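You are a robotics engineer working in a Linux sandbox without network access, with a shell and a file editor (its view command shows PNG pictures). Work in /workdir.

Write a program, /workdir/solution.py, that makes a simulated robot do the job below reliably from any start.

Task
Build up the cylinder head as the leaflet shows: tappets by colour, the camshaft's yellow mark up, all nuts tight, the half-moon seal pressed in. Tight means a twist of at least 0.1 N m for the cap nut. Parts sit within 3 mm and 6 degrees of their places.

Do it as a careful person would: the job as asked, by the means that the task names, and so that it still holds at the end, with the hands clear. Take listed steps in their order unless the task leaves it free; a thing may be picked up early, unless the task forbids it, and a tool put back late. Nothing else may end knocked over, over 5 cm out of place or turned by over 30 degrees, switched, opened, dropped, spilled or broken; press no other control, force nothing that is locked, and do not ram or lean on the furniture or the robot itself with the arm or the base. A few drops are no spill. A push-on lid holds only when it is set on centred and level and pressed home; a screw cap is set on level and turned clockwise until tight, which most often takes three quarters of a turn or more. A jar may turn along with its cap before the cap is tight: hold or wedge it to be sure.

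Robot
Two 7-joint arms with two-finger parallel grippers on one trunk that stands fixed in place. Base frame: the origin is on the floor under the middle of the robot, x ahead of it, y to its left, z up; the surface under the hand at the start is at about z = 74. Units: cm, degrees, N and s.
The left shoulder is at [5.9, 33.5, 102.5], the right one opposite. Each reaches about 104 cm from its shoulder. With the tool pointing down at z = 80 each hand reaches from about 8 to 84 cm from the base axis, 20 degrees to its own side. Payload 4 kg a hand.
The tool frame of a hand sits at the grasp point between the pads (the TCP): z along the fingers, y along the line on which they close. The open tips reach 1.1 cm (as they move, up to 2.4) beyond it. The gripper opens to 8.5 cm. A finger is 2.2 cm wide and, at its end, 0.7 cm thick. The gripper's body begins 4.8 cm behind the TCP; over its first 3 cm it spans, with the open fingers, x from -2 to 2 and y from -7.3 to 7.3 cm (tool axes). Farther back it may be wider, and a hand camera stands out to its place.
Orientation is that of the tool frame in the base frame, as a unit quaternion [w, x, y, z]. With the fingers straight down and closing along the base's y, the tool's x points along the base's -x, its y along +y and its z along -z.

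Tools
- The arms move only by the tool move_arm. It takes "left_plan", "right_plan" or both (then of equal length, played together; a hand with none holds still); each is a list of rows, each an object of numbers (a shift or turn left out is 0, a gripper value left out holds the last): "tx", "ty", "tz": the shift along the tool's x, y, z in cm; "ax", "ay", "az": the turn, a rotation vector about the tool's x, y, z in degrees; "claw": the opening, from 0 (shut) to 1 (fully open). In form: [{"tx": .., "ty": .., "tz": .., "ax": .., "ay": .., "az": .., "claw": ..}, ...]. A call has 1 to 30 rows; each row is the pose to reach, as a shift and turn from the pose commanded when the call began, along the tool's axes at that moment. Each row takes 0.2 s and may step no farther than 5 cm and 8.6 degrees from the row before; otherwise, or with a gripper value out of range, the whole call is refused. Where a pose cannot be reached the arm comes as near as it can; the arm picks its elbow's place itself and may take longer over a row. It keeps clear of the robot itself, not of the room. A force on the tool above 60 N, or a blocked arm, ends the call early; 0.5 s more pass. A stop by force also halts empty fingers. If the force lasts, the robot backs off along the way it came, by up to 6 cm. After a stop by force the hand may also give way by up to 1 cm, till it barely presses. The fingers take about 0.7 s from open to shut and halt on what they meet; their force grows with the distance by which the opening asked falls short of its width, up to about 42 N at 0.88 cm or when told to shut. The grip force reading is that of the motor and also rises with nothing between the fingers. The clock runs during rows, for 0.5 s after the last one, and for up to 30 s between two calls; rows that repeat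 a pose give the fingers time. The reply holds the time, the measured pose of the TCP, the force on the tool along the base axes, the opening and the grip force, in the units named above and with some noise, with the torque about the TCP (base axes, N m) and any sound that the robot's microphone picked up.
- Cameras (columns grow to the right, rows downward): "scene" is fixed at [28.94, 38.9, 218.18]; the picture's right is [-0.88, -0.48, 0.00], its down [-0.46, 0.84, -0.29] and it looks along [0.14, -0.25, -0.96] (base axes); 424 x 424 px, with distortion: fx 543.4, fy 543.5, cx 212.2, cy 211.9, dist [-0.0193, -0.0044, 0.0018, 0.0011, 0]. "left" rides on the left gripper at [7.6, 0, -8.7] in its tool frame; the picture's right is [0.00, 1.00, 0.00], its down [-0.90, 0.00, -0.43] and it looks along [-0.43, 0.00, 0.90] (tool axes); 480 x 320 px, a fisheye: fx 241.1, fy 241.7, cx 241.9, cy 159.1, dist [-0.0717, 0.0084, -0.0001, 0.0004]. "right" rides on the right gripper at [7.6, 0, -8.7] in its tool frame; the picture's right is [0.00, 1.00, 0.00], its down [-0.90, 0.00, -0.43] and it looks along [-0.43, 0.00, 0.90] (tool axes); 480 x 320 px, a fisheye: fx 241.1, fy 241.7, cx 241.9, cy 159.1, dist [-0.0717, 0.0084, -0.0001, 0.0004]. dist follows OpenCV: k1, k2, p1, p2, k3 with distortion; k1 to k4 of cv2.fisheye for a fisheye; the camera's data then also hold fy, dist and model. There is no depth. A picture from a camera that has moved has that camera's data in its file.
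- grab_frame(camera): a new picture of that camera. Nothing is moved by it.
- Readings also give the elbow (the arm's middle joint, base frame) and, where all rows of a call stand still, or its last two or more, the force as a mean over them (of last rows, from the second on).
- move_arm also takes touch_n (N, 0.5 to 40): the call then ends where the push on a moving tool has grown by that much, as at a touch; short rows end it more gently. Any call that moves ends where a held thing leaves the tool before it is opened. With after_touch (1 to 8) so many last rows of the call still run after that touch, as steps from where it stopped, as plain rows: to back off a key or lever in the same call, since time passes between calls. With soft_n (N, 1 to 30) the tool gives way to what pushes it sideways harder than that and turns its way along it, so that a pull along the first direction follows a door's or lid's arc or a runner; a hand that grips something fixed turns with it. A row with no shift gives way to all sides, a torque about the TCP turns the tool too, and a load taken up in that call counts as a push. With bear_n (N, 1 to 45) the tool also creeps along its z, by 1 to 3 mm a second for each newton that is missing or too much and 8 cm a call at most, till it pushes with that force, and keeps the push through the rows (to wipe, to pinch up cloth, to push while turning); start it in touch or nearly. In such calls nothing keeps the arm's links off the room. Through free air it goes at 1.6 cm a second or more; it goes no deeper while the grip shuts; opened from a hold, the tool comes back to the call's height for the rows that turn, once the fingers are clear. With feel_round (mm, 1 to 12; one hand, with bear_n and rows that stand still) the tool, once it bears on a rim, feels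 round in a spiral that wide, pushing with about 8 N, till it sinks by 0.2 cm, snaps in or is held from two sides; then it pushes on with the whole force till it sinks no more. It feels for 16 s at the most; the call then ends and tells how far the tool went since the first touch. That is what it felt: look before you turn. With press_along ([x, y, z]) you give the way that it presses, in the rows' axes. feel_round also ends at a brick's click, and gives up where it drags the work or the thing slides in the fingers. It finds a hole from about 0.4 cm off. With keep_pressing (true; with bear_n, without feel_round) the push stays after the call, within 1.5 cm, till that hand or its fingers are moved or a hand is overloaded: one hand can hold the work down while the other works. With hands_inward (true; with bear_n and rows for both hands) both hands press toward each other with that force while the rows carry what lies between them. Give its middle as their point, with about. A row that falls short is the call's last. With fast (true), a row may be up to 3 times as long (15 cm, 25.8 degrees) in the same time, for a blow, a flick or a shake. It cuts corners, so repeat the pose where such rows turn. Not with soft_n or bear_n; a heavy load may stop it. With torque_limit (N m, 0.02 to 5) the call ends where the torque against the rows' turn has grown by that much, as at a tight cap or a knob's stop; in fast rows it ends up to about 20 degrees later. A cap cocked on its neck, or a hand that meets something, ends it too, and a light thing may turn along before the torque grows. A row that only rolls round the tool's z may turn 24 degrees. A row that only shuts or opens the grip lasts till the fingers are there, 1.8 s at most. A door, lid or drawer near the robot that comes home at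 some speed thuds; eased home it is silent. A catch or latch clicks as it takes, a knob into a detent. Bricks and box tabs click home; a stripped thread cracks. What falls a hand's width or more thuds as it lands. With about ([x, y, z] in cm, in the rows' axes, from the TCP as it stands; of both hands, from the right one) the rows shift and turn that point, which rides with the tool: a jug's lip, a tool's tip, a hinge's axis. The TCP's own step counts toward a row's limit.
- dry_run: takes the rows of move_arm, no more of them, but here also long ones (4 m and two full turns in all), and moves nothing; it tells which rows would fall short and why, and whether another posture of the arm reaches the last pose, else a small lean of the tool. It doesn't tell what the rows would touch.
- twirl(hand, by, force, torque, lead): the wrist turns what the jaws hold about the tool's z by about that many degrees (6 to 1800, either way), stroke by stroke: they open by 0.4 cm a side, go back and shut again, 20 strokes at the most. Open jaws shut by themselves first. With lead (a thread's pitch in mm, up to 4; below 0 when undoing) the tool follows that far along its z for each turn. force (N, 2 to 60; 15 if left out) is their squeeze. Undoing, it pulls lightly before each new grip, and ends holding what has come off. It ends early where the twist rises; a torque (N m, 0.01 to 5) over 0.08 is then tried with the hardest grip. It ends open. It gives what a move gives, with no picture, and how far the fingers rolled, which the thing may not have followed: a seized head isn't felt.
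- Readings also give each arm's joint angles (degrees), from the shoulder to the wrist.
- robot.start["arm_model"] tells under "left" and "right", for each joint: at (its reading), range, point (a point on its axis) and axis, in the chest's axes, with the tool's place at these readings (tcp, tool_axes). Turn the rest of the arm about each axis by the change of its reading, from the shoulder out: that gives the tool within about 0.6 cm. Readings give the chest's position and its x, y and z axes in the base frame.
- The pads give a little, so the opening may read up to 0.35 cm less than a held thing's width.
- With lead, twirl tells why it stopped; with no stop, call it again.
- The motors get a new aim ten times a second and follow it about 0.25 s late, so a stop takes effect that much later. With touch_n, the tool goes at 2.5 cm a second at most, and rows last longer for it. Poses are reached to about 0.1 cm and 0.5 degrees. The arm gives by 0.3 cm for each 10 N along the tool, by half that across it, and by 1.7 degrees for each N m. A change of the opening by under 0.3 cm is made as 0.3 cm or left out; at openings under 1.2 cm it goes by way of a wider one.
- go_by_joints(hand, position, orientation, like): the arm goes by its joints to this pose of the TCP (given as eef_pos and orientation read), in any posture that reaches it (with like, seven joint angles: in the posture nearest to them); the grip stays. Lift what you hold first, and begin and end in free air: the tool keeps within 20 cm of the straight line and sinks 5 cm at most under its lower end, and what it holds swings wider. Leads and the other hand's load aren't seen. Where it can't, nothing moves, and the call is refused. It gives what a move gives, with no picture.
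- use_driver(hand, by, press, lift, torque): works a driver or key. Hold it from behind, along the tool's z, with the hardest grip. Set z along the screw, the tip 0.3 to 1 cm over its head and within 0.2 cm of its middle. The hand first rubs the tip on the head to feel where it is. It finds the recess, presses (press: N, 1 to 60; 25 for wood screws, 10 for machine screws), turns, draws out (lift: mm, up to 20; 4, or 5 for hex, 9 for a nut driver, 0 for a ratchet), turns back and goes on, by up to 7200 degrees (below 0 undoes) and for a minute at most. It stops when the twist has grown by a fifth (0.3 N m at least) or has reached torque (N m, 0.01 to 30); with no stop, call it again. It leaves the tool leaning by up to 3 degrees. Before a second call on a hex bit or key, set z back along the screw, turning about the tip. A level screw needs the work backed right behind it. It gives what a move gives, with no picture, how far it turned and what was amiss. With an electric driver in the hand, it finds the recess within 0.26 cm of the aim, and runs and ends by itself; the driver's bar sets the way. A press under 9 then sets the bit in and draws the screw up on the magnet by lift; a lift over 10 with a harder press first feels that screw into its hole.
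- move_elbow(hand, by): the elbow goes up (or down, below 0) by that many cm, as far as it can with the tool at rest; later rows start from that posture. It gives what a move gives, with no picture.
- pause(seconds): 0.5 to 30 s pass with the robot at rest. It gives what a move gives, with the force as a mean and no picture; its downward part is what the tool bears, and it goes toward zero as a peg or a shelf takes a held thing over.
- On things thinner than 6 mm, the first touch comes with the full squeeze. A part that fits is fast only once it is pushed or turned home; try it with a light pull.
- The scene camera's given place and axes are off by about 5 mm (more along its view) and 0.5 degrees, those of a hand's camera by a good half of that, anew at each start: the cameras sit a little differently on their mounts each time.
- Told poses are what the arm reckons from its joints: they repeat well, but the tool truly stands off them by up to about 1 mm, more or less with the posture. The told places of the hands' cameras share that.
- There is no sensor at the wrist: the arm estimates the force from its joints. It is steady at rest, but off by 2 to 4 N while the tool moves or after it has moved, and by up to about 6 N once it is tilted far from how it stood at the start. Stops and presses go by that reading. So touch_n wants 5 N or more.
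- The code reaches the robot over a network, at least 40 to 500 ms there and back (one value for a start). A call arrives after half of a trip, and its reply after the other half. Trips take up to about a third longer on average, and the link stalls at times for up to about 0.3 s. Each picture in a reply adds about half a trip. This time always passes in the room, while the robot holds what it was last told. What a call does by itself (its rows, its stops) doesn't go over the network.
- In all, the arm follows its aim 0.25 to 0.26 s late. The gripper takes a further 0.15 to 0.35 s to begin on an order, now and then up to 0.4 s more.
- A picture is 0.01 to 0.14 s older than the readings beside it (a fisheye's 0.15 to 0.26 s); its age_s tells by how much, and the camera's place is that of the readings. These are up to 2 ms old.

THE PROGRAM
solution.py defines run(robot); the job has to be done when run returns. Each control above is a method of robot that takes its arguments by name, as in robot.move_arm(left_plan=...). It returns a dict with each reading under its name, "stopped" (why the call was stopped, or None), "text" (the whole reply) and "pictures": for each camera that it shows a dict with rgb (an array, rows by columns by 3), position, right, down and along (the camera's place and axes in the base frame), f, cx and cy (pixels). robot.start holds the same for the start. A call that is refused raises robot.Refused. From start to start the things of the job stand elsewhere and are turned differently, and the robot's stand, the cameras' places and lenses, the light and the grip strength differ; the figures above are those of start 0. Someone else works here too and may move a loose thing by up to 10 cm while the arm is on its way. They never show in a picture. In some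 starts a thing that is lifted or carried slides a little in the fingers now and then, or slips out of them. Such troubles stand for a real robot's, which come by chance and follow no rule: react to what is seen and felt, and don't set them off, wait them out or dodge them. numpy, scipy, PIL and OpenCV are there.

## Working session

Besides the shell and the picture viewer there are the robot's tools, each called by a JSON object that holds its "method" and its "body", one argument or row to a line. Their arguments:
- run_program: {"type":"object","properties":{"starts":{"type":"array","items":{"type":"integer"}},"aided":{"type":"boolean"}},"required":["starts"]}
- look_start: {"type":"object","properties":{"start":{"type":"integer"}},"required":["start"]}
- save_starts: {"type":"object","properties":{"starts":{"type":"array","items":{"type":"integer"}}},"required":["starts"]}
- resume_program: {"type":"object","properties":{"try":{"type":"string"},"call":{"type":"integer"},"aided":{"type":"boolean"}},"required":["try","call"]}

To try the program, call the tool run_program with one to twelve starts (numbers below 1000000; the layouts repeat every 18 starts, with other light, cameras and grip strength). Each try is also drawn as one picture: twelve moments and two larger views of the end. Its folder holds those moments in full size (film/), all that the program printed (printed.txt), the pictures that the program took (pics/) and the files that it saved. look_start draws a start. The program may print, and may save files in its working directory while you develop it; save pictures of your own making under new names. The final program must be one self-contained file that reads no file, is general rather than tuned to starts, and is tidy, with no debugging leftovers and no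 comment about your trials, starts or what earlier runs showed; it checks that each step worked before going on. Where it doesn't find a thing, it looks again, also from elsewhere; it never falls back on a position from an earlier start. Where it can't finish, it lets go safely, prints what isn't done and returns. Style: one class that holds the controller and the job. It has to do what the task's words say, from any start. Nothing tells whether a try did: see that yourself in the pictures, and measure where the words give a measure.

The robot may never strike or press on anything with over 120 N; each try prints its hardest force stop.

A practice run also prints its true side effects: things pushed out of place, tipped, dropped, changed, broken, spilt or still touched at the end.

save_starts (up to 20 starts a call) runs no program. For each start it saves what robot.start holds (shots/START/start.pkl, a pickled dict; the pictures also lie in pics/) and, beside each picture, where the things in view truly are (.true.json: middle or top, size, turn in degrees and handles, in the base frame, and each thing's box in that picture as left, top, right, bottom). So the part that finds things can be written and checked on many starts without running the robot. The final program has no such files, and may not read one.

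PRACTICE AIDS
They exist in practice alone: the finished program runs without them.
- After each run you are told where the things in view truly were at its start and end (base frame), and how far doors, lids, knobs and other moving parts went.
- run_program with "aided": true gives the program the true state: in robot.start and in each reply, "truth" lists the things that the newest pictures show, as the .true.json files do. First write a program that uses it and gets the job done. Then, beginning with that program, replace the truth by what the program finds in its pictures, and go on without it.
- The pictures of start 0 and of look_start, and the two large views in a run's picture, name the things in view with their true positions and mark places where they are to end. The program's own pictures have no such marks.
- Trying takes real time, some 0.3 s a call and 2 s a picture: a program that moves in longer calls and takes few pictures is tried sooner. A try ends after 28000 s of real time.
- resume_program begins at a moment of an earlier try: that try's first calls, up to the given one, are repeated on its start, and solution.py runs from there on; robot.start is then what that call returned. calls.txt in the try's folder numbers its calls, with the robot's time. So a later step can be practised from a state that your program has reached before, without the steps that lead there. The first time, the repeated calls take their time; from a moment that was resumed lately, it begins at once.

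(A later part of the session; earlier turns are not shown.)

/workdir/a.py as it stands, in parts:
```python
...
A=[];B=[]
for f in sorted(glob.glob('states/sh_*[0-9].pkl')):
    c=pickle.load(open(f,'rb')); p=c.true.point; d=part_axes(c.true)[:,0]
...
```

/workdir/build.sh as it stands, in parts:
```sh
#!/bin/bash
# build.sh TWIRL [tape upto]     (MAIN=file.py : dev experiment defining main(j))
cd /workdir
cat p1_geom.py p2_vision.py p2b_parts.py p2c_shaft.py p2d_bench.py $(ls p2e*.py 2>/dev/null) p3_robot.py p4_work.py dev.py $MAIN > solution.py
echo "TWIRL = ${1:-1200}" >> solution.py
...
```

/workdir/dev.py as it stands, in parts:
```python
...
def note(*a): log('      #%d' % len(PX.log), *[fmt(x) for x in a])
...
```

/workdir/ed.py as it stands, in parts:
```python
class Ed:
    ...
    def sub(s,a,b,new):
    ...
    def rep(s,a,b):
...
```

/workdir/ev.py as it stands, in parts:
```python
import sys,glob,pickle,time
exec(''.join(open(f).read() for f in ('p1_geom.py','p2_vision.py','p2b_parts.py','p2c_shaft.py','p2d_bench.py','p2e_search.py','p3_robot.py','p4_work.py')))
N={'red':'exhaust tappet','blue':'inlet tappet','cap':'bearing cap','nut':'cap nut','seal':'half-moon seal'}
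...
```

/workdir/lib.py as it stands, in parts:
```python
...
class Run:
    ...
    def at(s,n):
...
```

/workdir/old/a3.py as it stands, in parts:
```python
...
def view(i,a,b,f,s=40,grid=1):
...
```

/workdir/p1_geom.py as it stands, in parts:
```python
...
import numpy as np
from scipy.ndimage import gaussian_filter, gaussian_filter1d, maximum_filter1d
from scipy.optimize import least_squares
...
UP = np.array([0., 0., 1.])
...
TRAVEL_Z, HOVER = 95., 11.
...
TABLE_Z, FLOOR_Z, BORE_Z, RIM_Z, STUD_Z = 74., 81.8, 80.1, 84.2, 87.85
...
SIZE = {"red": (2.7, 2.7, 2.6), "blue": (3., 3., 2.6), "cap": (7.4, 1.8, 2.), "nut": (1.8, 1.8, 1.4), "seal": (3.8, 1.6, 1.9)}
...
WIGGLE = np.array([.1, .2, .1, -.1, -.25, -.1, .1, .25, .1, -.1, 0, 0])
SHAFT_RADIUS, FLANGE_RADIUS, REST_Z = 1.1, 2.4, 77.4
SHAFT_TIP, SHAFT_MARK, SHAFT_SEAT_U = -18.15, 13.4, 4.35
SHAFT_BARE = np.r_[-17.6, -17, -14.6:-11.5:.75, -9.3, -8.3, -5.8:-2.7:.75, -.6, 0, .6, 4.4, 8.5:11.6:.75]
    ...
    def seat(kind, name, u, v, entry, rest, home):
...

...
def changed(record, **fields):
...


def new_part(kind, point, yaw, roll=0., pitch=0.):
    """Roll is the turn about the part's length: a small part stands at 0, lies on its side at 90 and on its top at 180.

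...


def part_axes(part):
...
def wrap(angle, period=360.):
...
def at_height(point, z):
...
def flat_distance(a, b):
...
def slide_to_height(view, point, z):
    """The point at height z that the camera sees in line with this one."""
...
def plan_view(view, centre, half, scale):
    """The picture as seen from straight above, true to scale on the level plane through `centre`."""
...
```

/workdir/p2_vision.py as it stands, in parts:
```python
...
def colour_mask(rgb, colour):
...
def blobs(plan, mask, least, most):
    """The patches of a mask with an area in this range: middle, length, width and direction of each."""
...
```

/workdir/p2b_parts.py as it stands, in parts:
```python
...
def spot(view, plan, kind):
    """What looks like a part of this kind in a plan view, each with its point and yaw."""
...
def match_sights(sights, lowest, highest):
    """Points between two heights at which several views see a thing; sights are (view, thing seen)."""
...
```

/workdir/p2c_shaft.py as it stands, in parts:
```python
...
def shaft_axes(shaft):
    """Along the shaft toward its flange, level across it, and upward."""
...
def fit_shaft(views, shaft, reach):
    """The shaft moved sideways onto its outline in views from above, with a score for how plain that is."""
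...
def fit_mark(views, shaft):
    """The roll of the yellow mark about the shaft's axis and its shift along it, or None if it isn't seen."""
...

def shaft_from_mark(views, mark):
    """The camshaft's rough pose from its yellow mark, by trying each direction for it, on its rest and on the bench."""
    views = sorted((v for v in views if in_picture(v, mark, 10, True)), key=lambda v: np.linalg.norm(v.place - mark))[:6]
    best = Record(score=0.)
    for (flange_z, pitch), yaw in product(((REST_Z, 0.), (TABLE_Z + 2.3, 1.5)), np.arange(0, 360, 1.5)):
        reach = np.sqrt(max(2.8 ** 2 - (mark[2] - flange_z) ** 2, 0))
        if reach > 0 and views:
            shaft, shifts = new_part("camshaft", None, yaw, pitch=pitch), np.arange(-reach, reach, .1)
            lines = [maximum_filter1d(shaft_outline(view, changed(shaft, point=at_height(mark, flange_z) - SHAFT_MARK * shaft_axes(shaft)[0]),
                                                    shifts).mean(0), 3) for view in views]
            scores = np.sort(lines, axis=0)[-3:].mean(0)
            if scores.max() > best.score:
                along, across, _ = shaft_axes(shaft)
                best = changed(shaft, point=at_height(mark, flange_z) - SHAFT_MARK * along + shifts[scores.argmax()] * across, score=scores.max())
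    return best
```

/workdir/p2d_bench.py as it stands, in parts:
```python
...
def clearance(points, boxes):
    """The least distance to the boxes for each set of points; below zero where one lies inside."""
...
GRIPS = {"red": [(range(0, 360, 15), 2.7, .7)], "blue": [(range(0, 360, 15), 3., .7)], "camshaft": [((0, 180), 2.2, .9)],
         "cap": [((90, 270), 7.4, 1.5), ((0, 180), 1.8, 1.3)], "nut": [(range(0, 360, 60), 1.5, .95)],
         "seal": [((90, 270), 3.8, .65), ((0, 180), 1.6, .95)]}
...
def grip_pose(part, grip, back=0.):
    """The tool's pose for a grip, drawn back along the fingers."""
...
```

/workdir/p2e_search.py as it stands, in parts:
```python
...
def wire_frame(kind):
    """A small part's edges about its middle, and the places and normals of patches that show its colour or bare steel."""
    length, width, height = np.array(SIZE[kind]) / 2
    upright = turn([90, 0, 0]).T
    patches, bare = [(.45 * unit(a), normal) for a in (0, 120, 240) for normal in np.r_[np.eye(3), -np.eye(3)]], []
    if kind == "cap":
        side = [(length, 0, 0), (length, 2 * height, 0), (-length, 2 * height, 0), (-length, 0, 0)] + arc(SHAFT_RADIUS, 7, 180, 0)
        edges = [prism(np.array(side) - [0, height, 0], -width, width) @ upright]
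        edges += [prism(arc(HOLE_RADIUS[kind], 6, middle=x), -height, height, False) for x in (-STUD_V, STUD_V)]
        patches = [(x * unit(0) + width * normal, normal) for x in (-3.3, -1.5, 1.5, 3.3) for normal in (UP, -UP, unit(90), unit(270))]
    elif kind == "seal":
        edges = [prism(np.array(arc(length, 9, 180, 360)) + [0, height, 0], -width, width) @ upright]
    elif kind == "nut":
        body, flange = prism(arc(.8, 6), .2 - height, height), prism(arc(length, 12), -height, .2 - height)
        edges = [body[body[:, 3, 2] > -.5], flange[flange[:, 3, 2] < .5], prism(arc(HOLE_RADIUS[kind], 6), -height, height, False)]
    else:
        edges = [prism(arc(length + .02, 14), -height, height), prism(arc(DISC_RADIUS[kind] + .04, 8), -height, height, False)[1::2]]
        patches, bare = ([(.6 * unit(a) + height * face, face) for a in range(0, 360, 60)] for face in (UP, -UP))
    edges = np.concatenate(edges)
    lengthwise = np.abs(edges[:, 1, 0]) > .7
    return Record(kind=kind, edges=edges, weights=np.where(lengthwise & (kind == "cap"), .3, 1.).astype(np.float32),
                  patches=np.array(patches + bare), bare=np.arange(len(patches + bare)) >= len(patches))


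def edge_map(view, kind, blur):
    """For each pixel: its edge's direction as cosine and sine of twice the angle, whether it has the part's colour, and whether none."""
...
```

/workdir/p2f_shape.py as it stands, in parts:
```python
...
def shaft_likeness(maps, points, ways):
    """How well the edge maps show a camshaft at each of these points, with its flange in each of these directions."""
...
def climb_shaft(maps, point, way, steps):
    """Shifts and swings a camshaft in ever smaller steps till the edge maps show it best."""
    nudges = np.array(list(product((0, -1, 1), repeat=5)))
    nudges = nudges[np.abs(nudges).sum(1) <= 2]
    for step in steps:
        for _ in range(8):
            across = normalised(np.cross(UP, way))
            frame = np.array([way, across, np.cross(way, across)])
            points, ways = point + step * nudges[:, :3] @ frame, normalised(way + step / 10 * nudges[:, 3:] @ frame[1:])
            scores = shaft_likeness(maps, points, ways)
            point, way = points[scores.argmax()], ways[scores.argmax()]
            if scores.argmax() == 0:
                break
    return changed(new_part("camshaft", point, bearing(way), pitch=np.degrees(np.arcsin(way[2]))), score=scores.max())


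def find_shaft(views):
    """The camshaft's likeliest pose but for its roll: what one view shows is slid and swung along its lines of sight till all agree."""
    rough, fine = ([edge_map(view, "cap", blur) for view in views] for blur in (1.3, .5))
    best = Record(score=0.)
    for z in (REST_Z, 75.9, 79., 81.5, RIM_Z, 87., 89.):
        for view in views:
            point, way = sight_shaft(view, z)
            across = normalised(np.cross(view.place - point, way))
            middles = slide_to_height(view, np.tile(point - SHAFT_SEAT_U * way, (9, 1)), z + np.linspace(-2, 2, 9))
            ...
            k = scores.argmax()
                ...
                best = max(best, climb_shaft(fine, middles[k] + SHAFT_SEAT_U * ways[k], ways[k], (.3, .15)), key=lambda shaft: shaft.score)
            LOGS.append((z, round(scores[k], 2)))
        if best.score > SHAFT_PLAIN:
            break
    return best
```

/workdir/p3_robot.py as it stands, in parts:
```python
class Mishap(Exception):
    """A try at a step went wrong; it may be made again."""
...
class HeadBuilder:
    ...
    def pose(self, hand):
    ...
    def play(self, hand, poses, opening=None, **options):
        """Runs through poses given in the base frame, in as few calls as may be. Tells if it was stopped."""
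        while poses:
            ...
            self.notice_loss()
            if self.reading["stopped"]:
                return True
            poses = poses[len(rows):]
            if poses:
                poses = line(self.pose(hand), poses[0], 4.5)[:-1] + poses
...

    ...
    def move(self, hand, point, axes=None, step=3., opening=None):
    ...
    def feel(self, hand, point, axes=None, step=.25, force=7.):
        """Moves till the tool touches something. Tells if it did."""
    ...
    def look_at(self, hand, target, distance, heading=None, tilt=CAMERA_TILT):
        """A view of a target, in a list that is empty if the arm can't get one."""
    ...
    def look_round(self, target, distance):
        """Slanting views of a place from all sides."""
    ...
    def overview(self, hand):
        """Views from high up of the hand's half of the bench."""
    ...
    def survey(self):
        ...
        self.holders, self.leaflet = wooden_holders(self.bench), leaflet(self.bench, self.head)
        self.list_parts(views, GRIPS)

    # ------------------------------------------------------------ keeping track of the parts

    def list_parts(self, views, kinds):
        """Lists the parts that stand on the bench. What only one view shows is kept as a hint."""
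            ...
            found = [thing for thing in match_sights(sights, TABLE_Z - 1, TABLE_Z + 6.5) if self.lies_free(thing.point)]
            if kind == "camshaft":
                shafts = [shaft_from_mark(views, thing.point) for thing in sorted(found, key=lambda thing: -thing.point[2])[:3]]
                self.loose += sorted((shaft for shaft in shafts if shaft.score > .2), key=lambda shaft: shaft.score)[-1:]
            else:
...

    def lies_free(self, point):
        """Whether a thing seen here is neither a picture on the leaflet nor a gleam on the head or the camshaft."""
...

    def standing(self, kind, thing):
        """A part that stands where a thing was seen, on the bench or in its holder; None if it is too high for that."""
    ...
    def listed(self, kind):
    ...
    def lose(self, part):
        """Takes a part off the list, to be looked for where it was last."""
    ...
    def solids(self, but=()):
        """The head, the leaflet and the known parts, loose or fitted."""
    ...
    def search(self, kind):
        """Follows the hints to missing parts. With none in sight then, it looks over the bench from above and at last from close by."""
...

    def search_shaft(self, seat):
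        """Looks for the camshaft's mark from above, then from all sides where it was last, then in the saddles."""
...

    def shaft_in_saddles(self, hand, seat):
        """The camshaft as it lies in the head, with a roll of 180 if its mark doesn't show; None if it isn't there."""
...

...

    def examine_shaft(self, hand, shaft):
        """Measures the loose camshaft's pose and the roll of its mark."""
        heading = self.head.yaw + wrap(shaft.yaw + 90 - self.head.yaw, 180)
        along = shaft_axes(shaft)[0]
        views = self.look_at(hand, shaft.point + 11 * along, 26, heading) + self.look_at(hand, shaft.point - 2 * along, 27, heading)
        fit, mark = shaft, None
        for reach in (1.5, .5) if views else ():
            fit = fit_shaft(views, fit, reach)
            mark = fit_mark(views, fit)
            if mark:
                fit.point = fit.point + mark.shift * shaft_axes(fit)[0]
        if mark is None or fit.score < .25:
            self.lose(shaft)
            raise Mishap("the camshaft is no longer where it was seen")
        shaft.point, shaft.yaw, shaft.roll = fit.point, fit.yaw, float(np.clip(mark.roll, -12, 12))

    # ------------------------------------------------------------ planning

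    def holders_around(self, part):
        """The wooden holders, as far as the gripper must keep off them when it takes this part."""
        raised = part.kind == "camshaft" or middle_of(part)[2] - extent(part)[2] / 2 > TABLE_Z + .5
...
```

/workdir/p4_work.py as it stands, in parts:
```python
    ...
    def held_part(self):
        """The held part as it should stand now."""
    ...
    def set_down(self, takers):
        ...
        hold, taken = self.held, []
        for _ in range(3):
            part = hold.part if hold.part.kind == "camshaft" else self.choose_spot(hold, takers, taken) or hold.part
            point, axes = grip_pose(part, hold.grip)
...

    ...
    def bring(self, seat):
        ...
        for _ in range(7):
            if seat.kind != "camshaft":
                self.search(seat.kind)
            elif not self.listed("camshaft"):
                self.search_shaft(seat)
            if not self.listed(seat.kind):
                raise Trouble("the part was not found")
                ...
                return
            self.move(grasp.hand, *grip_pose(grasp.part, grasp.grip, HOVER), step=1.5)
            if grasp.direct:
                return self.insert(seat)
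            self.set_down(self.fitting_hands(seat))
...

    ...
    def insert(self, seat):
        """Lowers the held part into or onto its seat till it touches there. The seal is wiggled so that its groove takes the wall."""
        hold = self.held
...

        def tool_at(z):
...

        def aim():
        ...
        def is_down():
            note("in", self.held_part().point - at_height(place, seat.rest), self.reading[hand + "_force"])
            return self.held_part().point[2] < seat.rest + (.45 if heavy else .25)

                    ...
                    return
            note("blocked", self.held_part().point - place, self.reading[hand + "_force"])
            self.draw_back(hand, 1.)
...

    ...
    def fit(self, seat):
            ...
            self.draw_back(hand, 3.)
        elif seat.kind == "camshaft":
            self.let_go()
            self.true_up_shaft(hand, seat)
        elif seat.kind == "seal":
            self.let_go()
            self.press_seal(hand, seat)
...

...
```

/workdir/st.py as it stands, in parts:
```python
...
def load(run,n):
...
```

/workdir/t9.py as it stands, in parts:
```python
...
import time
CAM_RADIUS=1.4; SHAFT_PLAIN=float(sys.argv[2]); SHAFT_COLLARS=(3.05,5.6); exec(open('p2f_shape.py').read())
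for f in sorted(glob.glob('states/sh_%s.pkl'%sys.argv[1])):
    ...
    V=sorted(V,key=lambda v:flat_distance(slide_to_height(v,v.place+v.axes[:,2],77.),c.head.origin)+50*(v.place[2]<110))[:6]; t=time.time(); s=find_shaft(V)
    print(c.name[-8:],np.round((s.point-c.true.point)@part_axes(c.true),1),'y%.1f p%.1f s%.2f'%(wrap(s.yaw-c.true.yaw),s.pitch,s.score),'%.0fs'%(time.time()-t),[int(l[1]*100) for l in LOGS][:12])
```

```bash
cd /workdir; cat > t11.py <<'E'
from lib import *
CAM_RADIUS=1.4; SHAFT_COLLARS=(3.05,5.6); exec(open('p2f_shape.py').read())
for f in sorted(glob.glob('states/sh_*[0-9].pkl')):
    c=pickle.load(open(f,'rb')); V=[edge_map(changed(v,rgb=v.rgb.astype(np.float32)),'cap',.5) for v in c.close]; p=c.true.point; A=part_axes(c.true); d=A[:,0]
    s=climb_shaft(V,p+.2,d,(.3,.15,.07,.03))
    R=Run(c.name); m=re.search(r'\[(\d+)-(\d+) t\d+\] pick \[\{\w+ \{camshaft',R.log); a,b=int(m[1]),int(m[2]); sh=np.arange(-.6,.61,.02); o=[]
    e=np.array(ast.literal_eval(re.search(r'approach \[camshaft\] -> \{\w+ \{camshaft (\[.*?\])',R.log)[1]))
    for n in (a+2,b):
        sc=gaussian_filter1d(shaft_likeness([edge_map(R.at(n).view,'cap',1.)],p+np.outer(sh,d),np.tile(d,(len(sh),1))),2); o+=[sh[sc.argmax()],sc.max()]
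    print(c.name[-4:],'close',np.round((s.point-p)@A,2),'y%.1f p%.1f s%.2f'%(wrap(s.yaw-c.true.yaw),s.pitch,s.score),'mark %.2f'%((e-p)@d),'pre/post',np.round(o,2),'calls',b-a)
E
export OMP_NUM_THREADS=1;  python3 t11.py > o1 & timeout 550 python3 t9.py '*[0-9]' .2 | cut -c1-52; wait; cat o1
```

```text
_start11 [-0.1  0.  -0.1] y0.3 p1.7 s0.25 10s [5, 4,
_start14 [ 0.  -0.3  0.5] y-0.4 p0.9 s0.22 9s [4, 3,
_start15 [ 0.  -0.3  0.1] y-0.0 p0.7 s0.25 9s [4, 5,
_start16 [ 0.  -0.2 -0.1] y-0.0 p0.7 s0.26 11s [3, 6
7_start5 [0.  0.2 0. ] y-0.2 p0.0 s0.23 10s [6, 3, 1
7_start6 [-0.1 -0.3  0.2] y-0.3 p0.7 s0.23 10s [2, 7
7_start7 [ 0.2 -0.3  0.1] y0.4 p0.0 s0.23 10s [4, 5,
7_start9 [-0.1 -0.2  0.2] y-0.2 p0.9 s0.22 9s [1, 3,
_start18 [-0.1 -0.4  0.4] y-0.8 p2.6 s0.20 10s [4, 7
_start19 [ 0.  -0.4  0.7] y-0.6 p1.7 s0.20 10s [6, 1
_start20 [ 0.1 -0.3  0. ] y-0.0 p-0.5 s0.19 67s [5, 
_start21 [-0.   0.2  0.1] y-0.7 p0.2 s0.23 10s [6, 6
_start22 [-0.1 -0.3  0. ] y0.0 p0.0 s0.26 10s [6, 6,
_start23 [ 0.  -0.3  0.2] y-0.3 p-0.2 s0.22 10s [5, 
_start24 [ 0.1 -0.1  0.1] y1.0 p-1.8 s0.21 10s [7, 4
_start25 [-0.1 -0.3  0.2] y-0.7 p1.7 s0.25 10s [5, 3
_start26 [ 0.1 -0.3  0.2] y0.5 p-0.0 s0.21 10s [2, 1
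_start30 [ 0.1 -0.1 -0.1] y0.2 p0.9 s0.24 10s [5, 7,
rt11 close [-0.04  0.06  0.6 ] y0.0 p3.6 s0.35 mark 0.00 pre/post [-0.06  0.25 -0.08  0.13] calls 7
rt14 close [-0.04 -0.17  0.07] y-0.2 p0.5 s0.38 mark 0.01 pre/post [-0.04  0.2  -0.04  0.14] calls 7
rt15 close [ 0.08 -0.2   0.02] y0.0 p-0.4 s0.37 mark -0.00 pre/post [-0.02  0.16  0.04  0.13] calls 7
rt16 close [-0.02 -0.23  0.03] y0.0 p-0.4 s0.38 mark 0.00 pre/post [-0.14  0.17 -0.06  0.13] calls 7
art5 close [ 0.01 -0.18  0.03] y-0.2 p-0.1 s0.38 mark 0.00 pre/post [-0.08  0.17  0.    0.14] calls 7
art6 close [ 0.   -0.19 -0.01] y0.0 p-0.2 s0.37 mark 0.00 pre/post [-0.06  0.22 -0.06  0.13] calls 7
art7 close [ 0.1  -0.14  0.13] y0.1 p0.3 s0.36 mark 0.01 pre/post [0.   0.16 0.06 0.12] calls 7
art9 close [-0.04 -0.09 -0.06] y0.0 p-0.2 s0.37 mark -0.01 pre/post [-0.1   0.21 -0.12  0.15] calls 7
rt18 close [-0.06  0.16  0.05] y0.7 p0.0 s0.31 mark -0.00 pre/post [0.02 0.13 0.06 0.13] calls 7
rt19 close [ 0.07 -0.23  0.23] y-0.2 p0.5 s0.33 mark -0.01 pre/post [-0.04  0.16  0.06  0.12] calls 7
rt20 close [-0.05  0.16  0.05] y-0.1 p-0.2 s0.35 mark -0.00 pre/post [-0.08  0.17 -0.02  0.14] calls 7
rt21 close [-0.05 -0.19  0.15] y-0.4 p-0.1 s0.33 mark 0.00 pre/post [-0.04  0.15  0.02  0.13] calls 7
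rt22 close [ 0.03 -0.22  0.17] y-0.5 p0.3 s0.37 mark 0.00 pre/post [-0.04  0.16  0.1   0.13] calls 7
rt23 close [0.01 0.15 0.05] y-0.2 p-0.2 s0.36 mark -0.01 pre/post [-0.14  0.15 -0.02  0.14] calls 7
rt24 close [ 0.   -0.19  0.04] y-0.5 p0.3 s0.38 mark -0.01 pre/post [ 0.    0.23 -0.02  0.14] calls 7
rt25 close [-0.17 -0.03 -0.2 ] y0.0 p-1.1 s0.37 mark -0.19 pre/post [-0.16  0.17 -0.1   0.13] calls 19
rt26 close [-0.03 -0.24  0.2 ] y-0.2 p0.6 s0.34 mark -0.00 pre/post [-0.02  0.17  0.06  0.14] calls 7
rt30 close [-0.04 -0.11  0.01] y-0.6 p2.0 s0.36 mark 0.00 pre/post [-0.06  0.15 -0.02  0.14] calls 7
```

```bash
cd /workdir; cat > e.py <<'E'
from ed import Ed
Ed('p2f_shape.py').rep('''            LOGS.append((z, round(scores[k], 2)))
''','').rep('"cap"','"camshaft"').rep('SHAFT_PLAIN','.185')
Ed('p2e_search.py').rep('''    if kind == "cap":
        own =''','''    if kind in ("cap", "camshaft"):
        own =''')
Ed('p2c_shaft.py').sub('\n\ndef shaft_from_mark','','')
Ed('p1_geom.py').rep(', maximum_filter1d','').rep('SHAFT_RADIUS, FLANGE_RADIUS, REST_Z = 1.1, 2.4, 77.4','SHAFT_RADIUS, CAM_RADIUS, FLANGE_RADIUS, REST_Z = 1.1, 1.4, 2.4, 77.4').rep('SHAFT_TIP, SHAFT_MARK, SHAFT_SEAT_U = -18.15, 13.4, 4.35','SHAFT_TIP, SHAFT_COLLARS, SHAFT_MARK, SHAFT_SEAT_U = -18.15, (3.05, 5.6), 13.4, 4.35')
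Ed('p2b_parts.py').rep('''    if kind == "camshaft":
        return [b for b in blobs(plan, colour_mask(plan.rgb, "yellow"), .35, 3.5) if b.length < 4.5]
''','')
e=Ed('p3_robot.py')
e.rep('''            if self.reading["stopped"]:
                return True
            poses = poses[len(rows):]
''','''            if "left the tool" in str(self.reading["stopped"]):
                poses = poses[len(rows) - 1:]
            elif self.reading["stopped"]:
                return True
            else:
                poses = poses[len(rows):]
''')
e.rep('in as few calls as may be. Tells if it was stopped."""','in as few calls as may be. Tells if something stopped the arm."""')
e.rep('''        self.list_parts(views, GRIPS)
''','''        self.list_shaft([view for view in views if view.place[2] > TABLE_Z + 36])
        self.list_parts(views, SIZE)
''')
e.sub('    def list_parts','    def lies_free','''    def list_shaft(self, views):
        """Lists the camshaft, going first by the views that are aimed nearest to the head."""
        views = sorted(views, key=lambda v: flat_distance(slide_to_height(v, v.place + v.axes[:, 2], TABLE_Z), self.head.origin))
        for count in (6, len(views)):
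            shaft = find_shaft(views[:count])
            note("NOTE shaft", shaft)
            if shaft.score > .16:
                return self.loose.append(shaft)

    def list_parts(self, views, kinds):
        """Lists the small parts that stand on the bench. What only one view shows is kept as a hint."""
        plans = [plan_view(view, at_height(view.place, TABLE_Z + 2.2), 38, 7) for view in views]
        for kind in kinds:
            sights = [(view, seen) for view, plan in zip(views, plans) for seen in spot(view, plan, kind)]
            found = [thing for thing in match_sights(sights, TABLE_Z - 1, TABLE_Z + 6.5) if self.lies_free(thing.point)]
            self.loose += filter(None, (self.standing(kind, thing) for thing in found))
            unexplained = [seen for _, seen in sights if clearance(seen.point[None], self.solids()) > 2.5]
            self.hints += [changed(new_part(kind, seen.point, seen.yaw), followed=False) for seen in unexplained[:3]]

''')
e.sub('    def search_shaft','    def shaft_in_saddles','''    def search_shaft(self):
        """Looks for the camshaft from above, and then from all sides where it was last."""
        if not self.listed("camshaft"):
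            self.list_shaft(self.overview("right") + self.overview("left"))
        if not self.listed("camshaft"):
            place = next((hint.point for hint in self.hints if hint.kind == "camshaft"), self.head.origin)
            self.list_shaft(self.look_round(at_height(place, REST_Z), 33))

''')
e.sub('    def examine_shaft','    # ------------------------------------------------------------ planning','''    def examine_shaft(self, hand, shaft):
        """Measures the loose camshaft's pose and, if its mark shows, as much of its roll as one grip can make up for."""
        heading, along = self.head.yaw + wrap(shaft.yaw + 90 - self.head.yaw, 180), shaft_axes(shaft)[0]
        aslant = self.look_at(hand, shaft.point - 3 * along, 27, heading, 0)
        views = self.look_at(hand, shaft.point + 11 * along, 26, heading) + self.look_at(hand, shaft.point - 2 * along, 27, heading)
        fit = views and climb_shaft([edge_map(view, "camshaft", .5) for view in views + aslant], shaft.point, along, (.3, .15, .07, .03))
        note("NOTE close", fit)
        if not fit or fit.score < .23:
            self.lose(shaft)
            raise Mishap("the camshaft is no longer where it was seen")
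        if abs(fit.point[2] - REST_Z) < .35 and abs(fit.pitch) < 1.5:
            fit = changed(fit, point=at_height(fit.point, REST_Z), pitch=0.)
        fit = fit_shaft(views, fit, .6)
        mark = fit_mark(views, fit)
        shaft.point, shaft.yaw, shaft.pitch = fit.point, fit.yaw, fit.pitch
        shaft.roll = float(np.clip(mark.roll, -12, 12)) if mark else 0.
        if mark and abs(mark.roll) < 30 and abs(mark.shift) < .3:
            shaft.point = shaft.point + mark.shift / 2 * along

''')
e=Ed('p4_work.py')
e.rep('''            if seat.kind != "camshaft":
                self.search(seat.kind)
            elif not self.listed("camshaft"):
                self.search_shaft(seat)
''','''            if seat.kind == "camshaft":
                self.search_shaft()
            else:
                self.search(seat.kind)
''')
e.rep('''            self.move(grasp.hand, *grip_pose(grasp.part, grasp.grip, HOVER), step=1.5)
''','''            point, axes = self.pose(grasp.hand)
            self.move(grasp.hand, point + HOVER * (UP if seat.kind == "camshaft" else -axes[:, 2]), step=1.5)
''')
e.sub('''        for _ in range(3):
            if not self.feel(hand, tool_at(seat.entry''','''            note("blocked", self''','''        for shift in np.outer((0, .13, -.13, .26, -.26), axes[:, 0]):
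            if not self.feel(hand, tool_at(seat.entry + .4) + shift, axes, .5):
                place = aim()
                self.move(hand, tool_at(seat.entry + .25) + shift, axes)
                self.feel(hand, tool_at(seat.rest - .35) + shift, axes, .2)
                if not is_down() and seat.kind != "seal":
                    self.play(hand, [self.pose(hand)] * 2, bear_n=8, feel_round=3)
                    note("blocked, felt round")
                note("in", self.held_part().point - at_height(place, seat.rest), self.reading[hand + "_force"])
                if is_down():
                    return self.move(hand, tool_at(max(seat.rest, self.held_part().point[2] - .2)), axes) if heavy else None
''')
e.rep('''            note("in", self.held_part().point - at_height(place, seat.rest), self.reading[hand + "_force"])
            return self''','''            return self''')
e.rep(' The seal is wiggled so that its groove takes the wall."""',' Where it catches, it is tried a little to either side."""')
Ed('build.sh').rep('$(ls p2e*.py 2>/dev/null)','p2e_search.py p2f_shape.py')
E
python3 e.py; grep -n 'snapped' p*.py; grep -n yellow p2_vision.py; grep -h -A3 'pick .*camshaft.*-> None' runs/01[78]*/log.txt | head -0; for d in runs/017*; do grep -B3 -m1 ' mark ' $d/log.txt | grep ' in ' | sed 's/.*in //' | tr '\n' ' '; done
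```

```text
p3_robot.py:25:        self.steps, self.snapped = leaflet_steps(), False
p3_robot.py:82:            self.snapped |= "snap" in str(self.reading.get("heard"))
p4_work.py:247:                if press(1.3, force) < .12 and (self.snapped or force == 45):
6:           "wood": (22, 38, .25, .65), "brass": (39, 66, .22, 1), "yellow": (38, 60, .46, 1)}
18:               "yellow": (.5, .5, -1), "dark": (-1 / 3,) * 3, "light": (1 / 3,) * 3}[colour]
[0.01,0.0,-0.07] [0.6,-2.1,-0.5] [-0.05,0.1,0.01] [0.6,-0.6,-0.9] [0.02,0.05,0.03] [-1.6,1.0,-4.5] [0.01,0.01,0.01] [2.8,-1.1,2.9] [0.01,-0.02,0.01] [0.0,-1.7,-5.0] [0.0,0.03,0.02] [-0.5,-0.1,1.1] [0.03,0.01,0.02] [-1.4,-1.6,-3.5] [-0.01,0.02,0.02] [-1.5,3.8,-4.6] 
```

```bash
cd /workdir && ls && wc -l p*.py dev.py && cat build.sh && cat dev.py
```

```text
a.py
brief.sh
build.sh
cases
cases.py
crop.py
cs.sh
cv.py
dev.py
dl.sh
e.py
ed.py
ev.py
geo.py
lg.sh
lib.py
mont.py
mp.py
o1
old
p1_geom.py
p2_vision.py
p2b_parts.py
p2c_shaft.py
p2d_bench.py
p2e_search.py
p2f_shape.py
p3_robot.py
p4_work.py
pics
rings.py
runs
shots
solution.py
st.py
start0
states
t1.py
t10.py
t11.py
t2.py
t3.py
t4.py
t5.py
t6.py
t7.py
t8.py
t9.py
tapeio.py
tp.py
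truth.py
v
x_drop.py
x_seal.py
x_topple.py
   247 p1_geom.py
   135 p2_vision.py
   140 p2b_parts.py
    58 p2c_shaft.py
   177 p2d_bench.py
   162 p2e_search.py
    87 p2f_shape.py
   504 p3_robot.py
   345 p4_work.py
    73 dev.py
  1928 total
#!/bin/bash
# build.sh TWIRL [tape upto]     (MAIN=file.py : dev experiment defining main(j))
cd /workdir
cat p1_geom.py p2_vision.py p2b_parts.py p2c_shaft.py p2d_bench.py p2e_search.py p2f_shape.py p3_robot.py p4_work.py dev.py $MAIN > solution.py
echo "TWIRL = ${1:-1200}" >> solution.py
M=None; [ -n "$MAIN" ] && M=main
if [ -n "$2" ]; then echo "def run(robot): dev_run(robot, load_tape('$2'), $3, main=$M)" >> solution.py
else echo "def run(robot): dev_run(robot, main=$M)" >> solution.py; fi
python3 -c "import ast;ast.parse(open('solution.py').read())"


# ======== dev only
import pickle, time, os, functools, traceback
LOG = None; SHOW = 3; GATE = False; BUDGET = 1500
def log(*a): print(*a, file=LOG, flush=True)
def note(*a): log('      #%d' % len(PX.log), *[fmt(x) for x in a])
class Proxy:
    def __init__(s, robot, tape=None, upto=None):
        s.r = robot; s.log = []; s.tape = tape; s.upto = upto; s.t0 = time.time()
        s.start = tape[0] if tape else robot.start
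        s.log.append(dict(s.start)); s.Refused = getattr(robot, 'Refused', RuntimeError); s.t = 0
    def __getattr__(s, name):
        def call(**kw):
            n = len(s.log)
            if s.tape and n <= s.upto:
                if n >= len(s.tape): raise EOFError('tape end')
                nm, k, out = s.tape[n]
                if nm != name: raise EOFError('tape diverged at %d: %s vs %s' % (n, nm, name))
            else:
                if time.time() - s.t0 > BUDGET: raise TimeoutError('budget')
                out = getattr(s.r, name)(**kw)
                out = {k: ({c: dict(p) for c, p in v.items()} if k == 'pictures' else v) for k, v in out.items()}
            s.log.append((name, kw, out)); s.t = out.get('t', s.t)
            st = out.get('stopped') or ''
            if (st and 'as much as was asked' not in st) or out.get('heard'): log('   !! call', n, name, st[:200], '| heard', out.get('heard'))
            extra = [l for l in out.get('text', '').split('\n') if l and not l.startswith(('left', 'right', 'chest', 't:', 'stopped', 'heard'))]
            if extra and name not in ('grab_frame', 'move_elbow'): log('   .. call', n, name, [e[:200] for e in extra])
            return out
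        return call
    def dump(s):
        for k in range(0, len(s.log), 150): pickle.dump(s.log[k:k + 150], open('tape%02d.pkl' % (k // 150), 'wb'))
def load_tape(run):
    import glob
    return [x for f in sorted(glob.glob(f'/workdir/runs/{run}/tape*.pkl')) for x in pickle.load(open(f, 'rb'))]
def fmt(x):
    if isinstance(x, np.ndarray): return str(np.round(x.astype(float), 2).tolist()).replace(', ', ',') if x.size <= 6 else 'arr'
    if isinstance(x, (float, np.floating)): return round(float(x), 2)
    if isinstance(x, Record):
        d = vars(x)
        if 'rgb' in d: return 'view'
        if 'entry' in d: return x.name
        if 'release' in d: return 'grip(%d,w%.1f,c%.2f)%s' % (bearing(x.axes[:, 0]), x.width, x.cost, '>%d'%x.release if x.release else '')
        return '{' + ' '.join('%s' % fmt(v) if k in ('kind', 'point', 'hand', 'part', 'grip') else '%s=%s' % (k, fmt(v)) for k, v in d.items() if k not in ('points', 'axes', 'failed', 'examined') and not (k in ('pitch', 'roll') and 'kind' in d and v == 0)) + '}'
    if isinstance(x, (list, tuple)): return '[' + ','.join(str(fmt(v)) for v in x) + ']' if len(x) <= 7 else 'list%d' % len(x)
    return x
PX = None
def traced(f, name, skip, args=True):
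    @functools.wraps(f)
    def g(*a, **k):
        n = len(PX.log)
        try: r = f(*a, **k)
        except Exception as e:
            log('[%d-%d t%d] %s %s RAISED %r' % (n, len(PX.log) - 1, PX.t, name, fmt(a[skip:]), e)); raise
        log(('[%d-%d t%d] %s %s -> %s' % (n, len(PX.log) - 1, PX.t, name, fmt(a[skip:]) if args else '', fmt(r)))[:330]); return r
    return g
def trace(methods, funcs=''):
    for m in methods.split(): setattr(HeadBuilder, m, traced(getattr(HeadBuilder, m), m, 1))
    for m in funcs.split(): globals()[m] = traced(globals()[m], m, 9)
def dev_run(robot, tape=None, upto=None, main=None):
    global PX, LOG
    LOG = open('log.txt', 'w')
    PX = Proxy(robot, tape, upto)
    trace('approach pick choose_spot fit examine_shaft', 'fit_mount')
    old = HeadBuilder.list_parts
    def lp(s, v, k):
        old(s, v, k); log('parts', ' '.join(fmt(p) for p in s.loose)); log('hints', ' '.join(fmt(p) for p in s.hints))
    HeadBuilder.list_parts = lp
    j = HeadBuilder(PX)
    try: (main or HeadBuilder.build)(j)
    except Exception: log(traceback.format_exc()); print(traceback.format_exc()[-400:])
    finally:
        PX.dump(); log('real', time.time() - PX.t0, 'sim', PX.t)
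```

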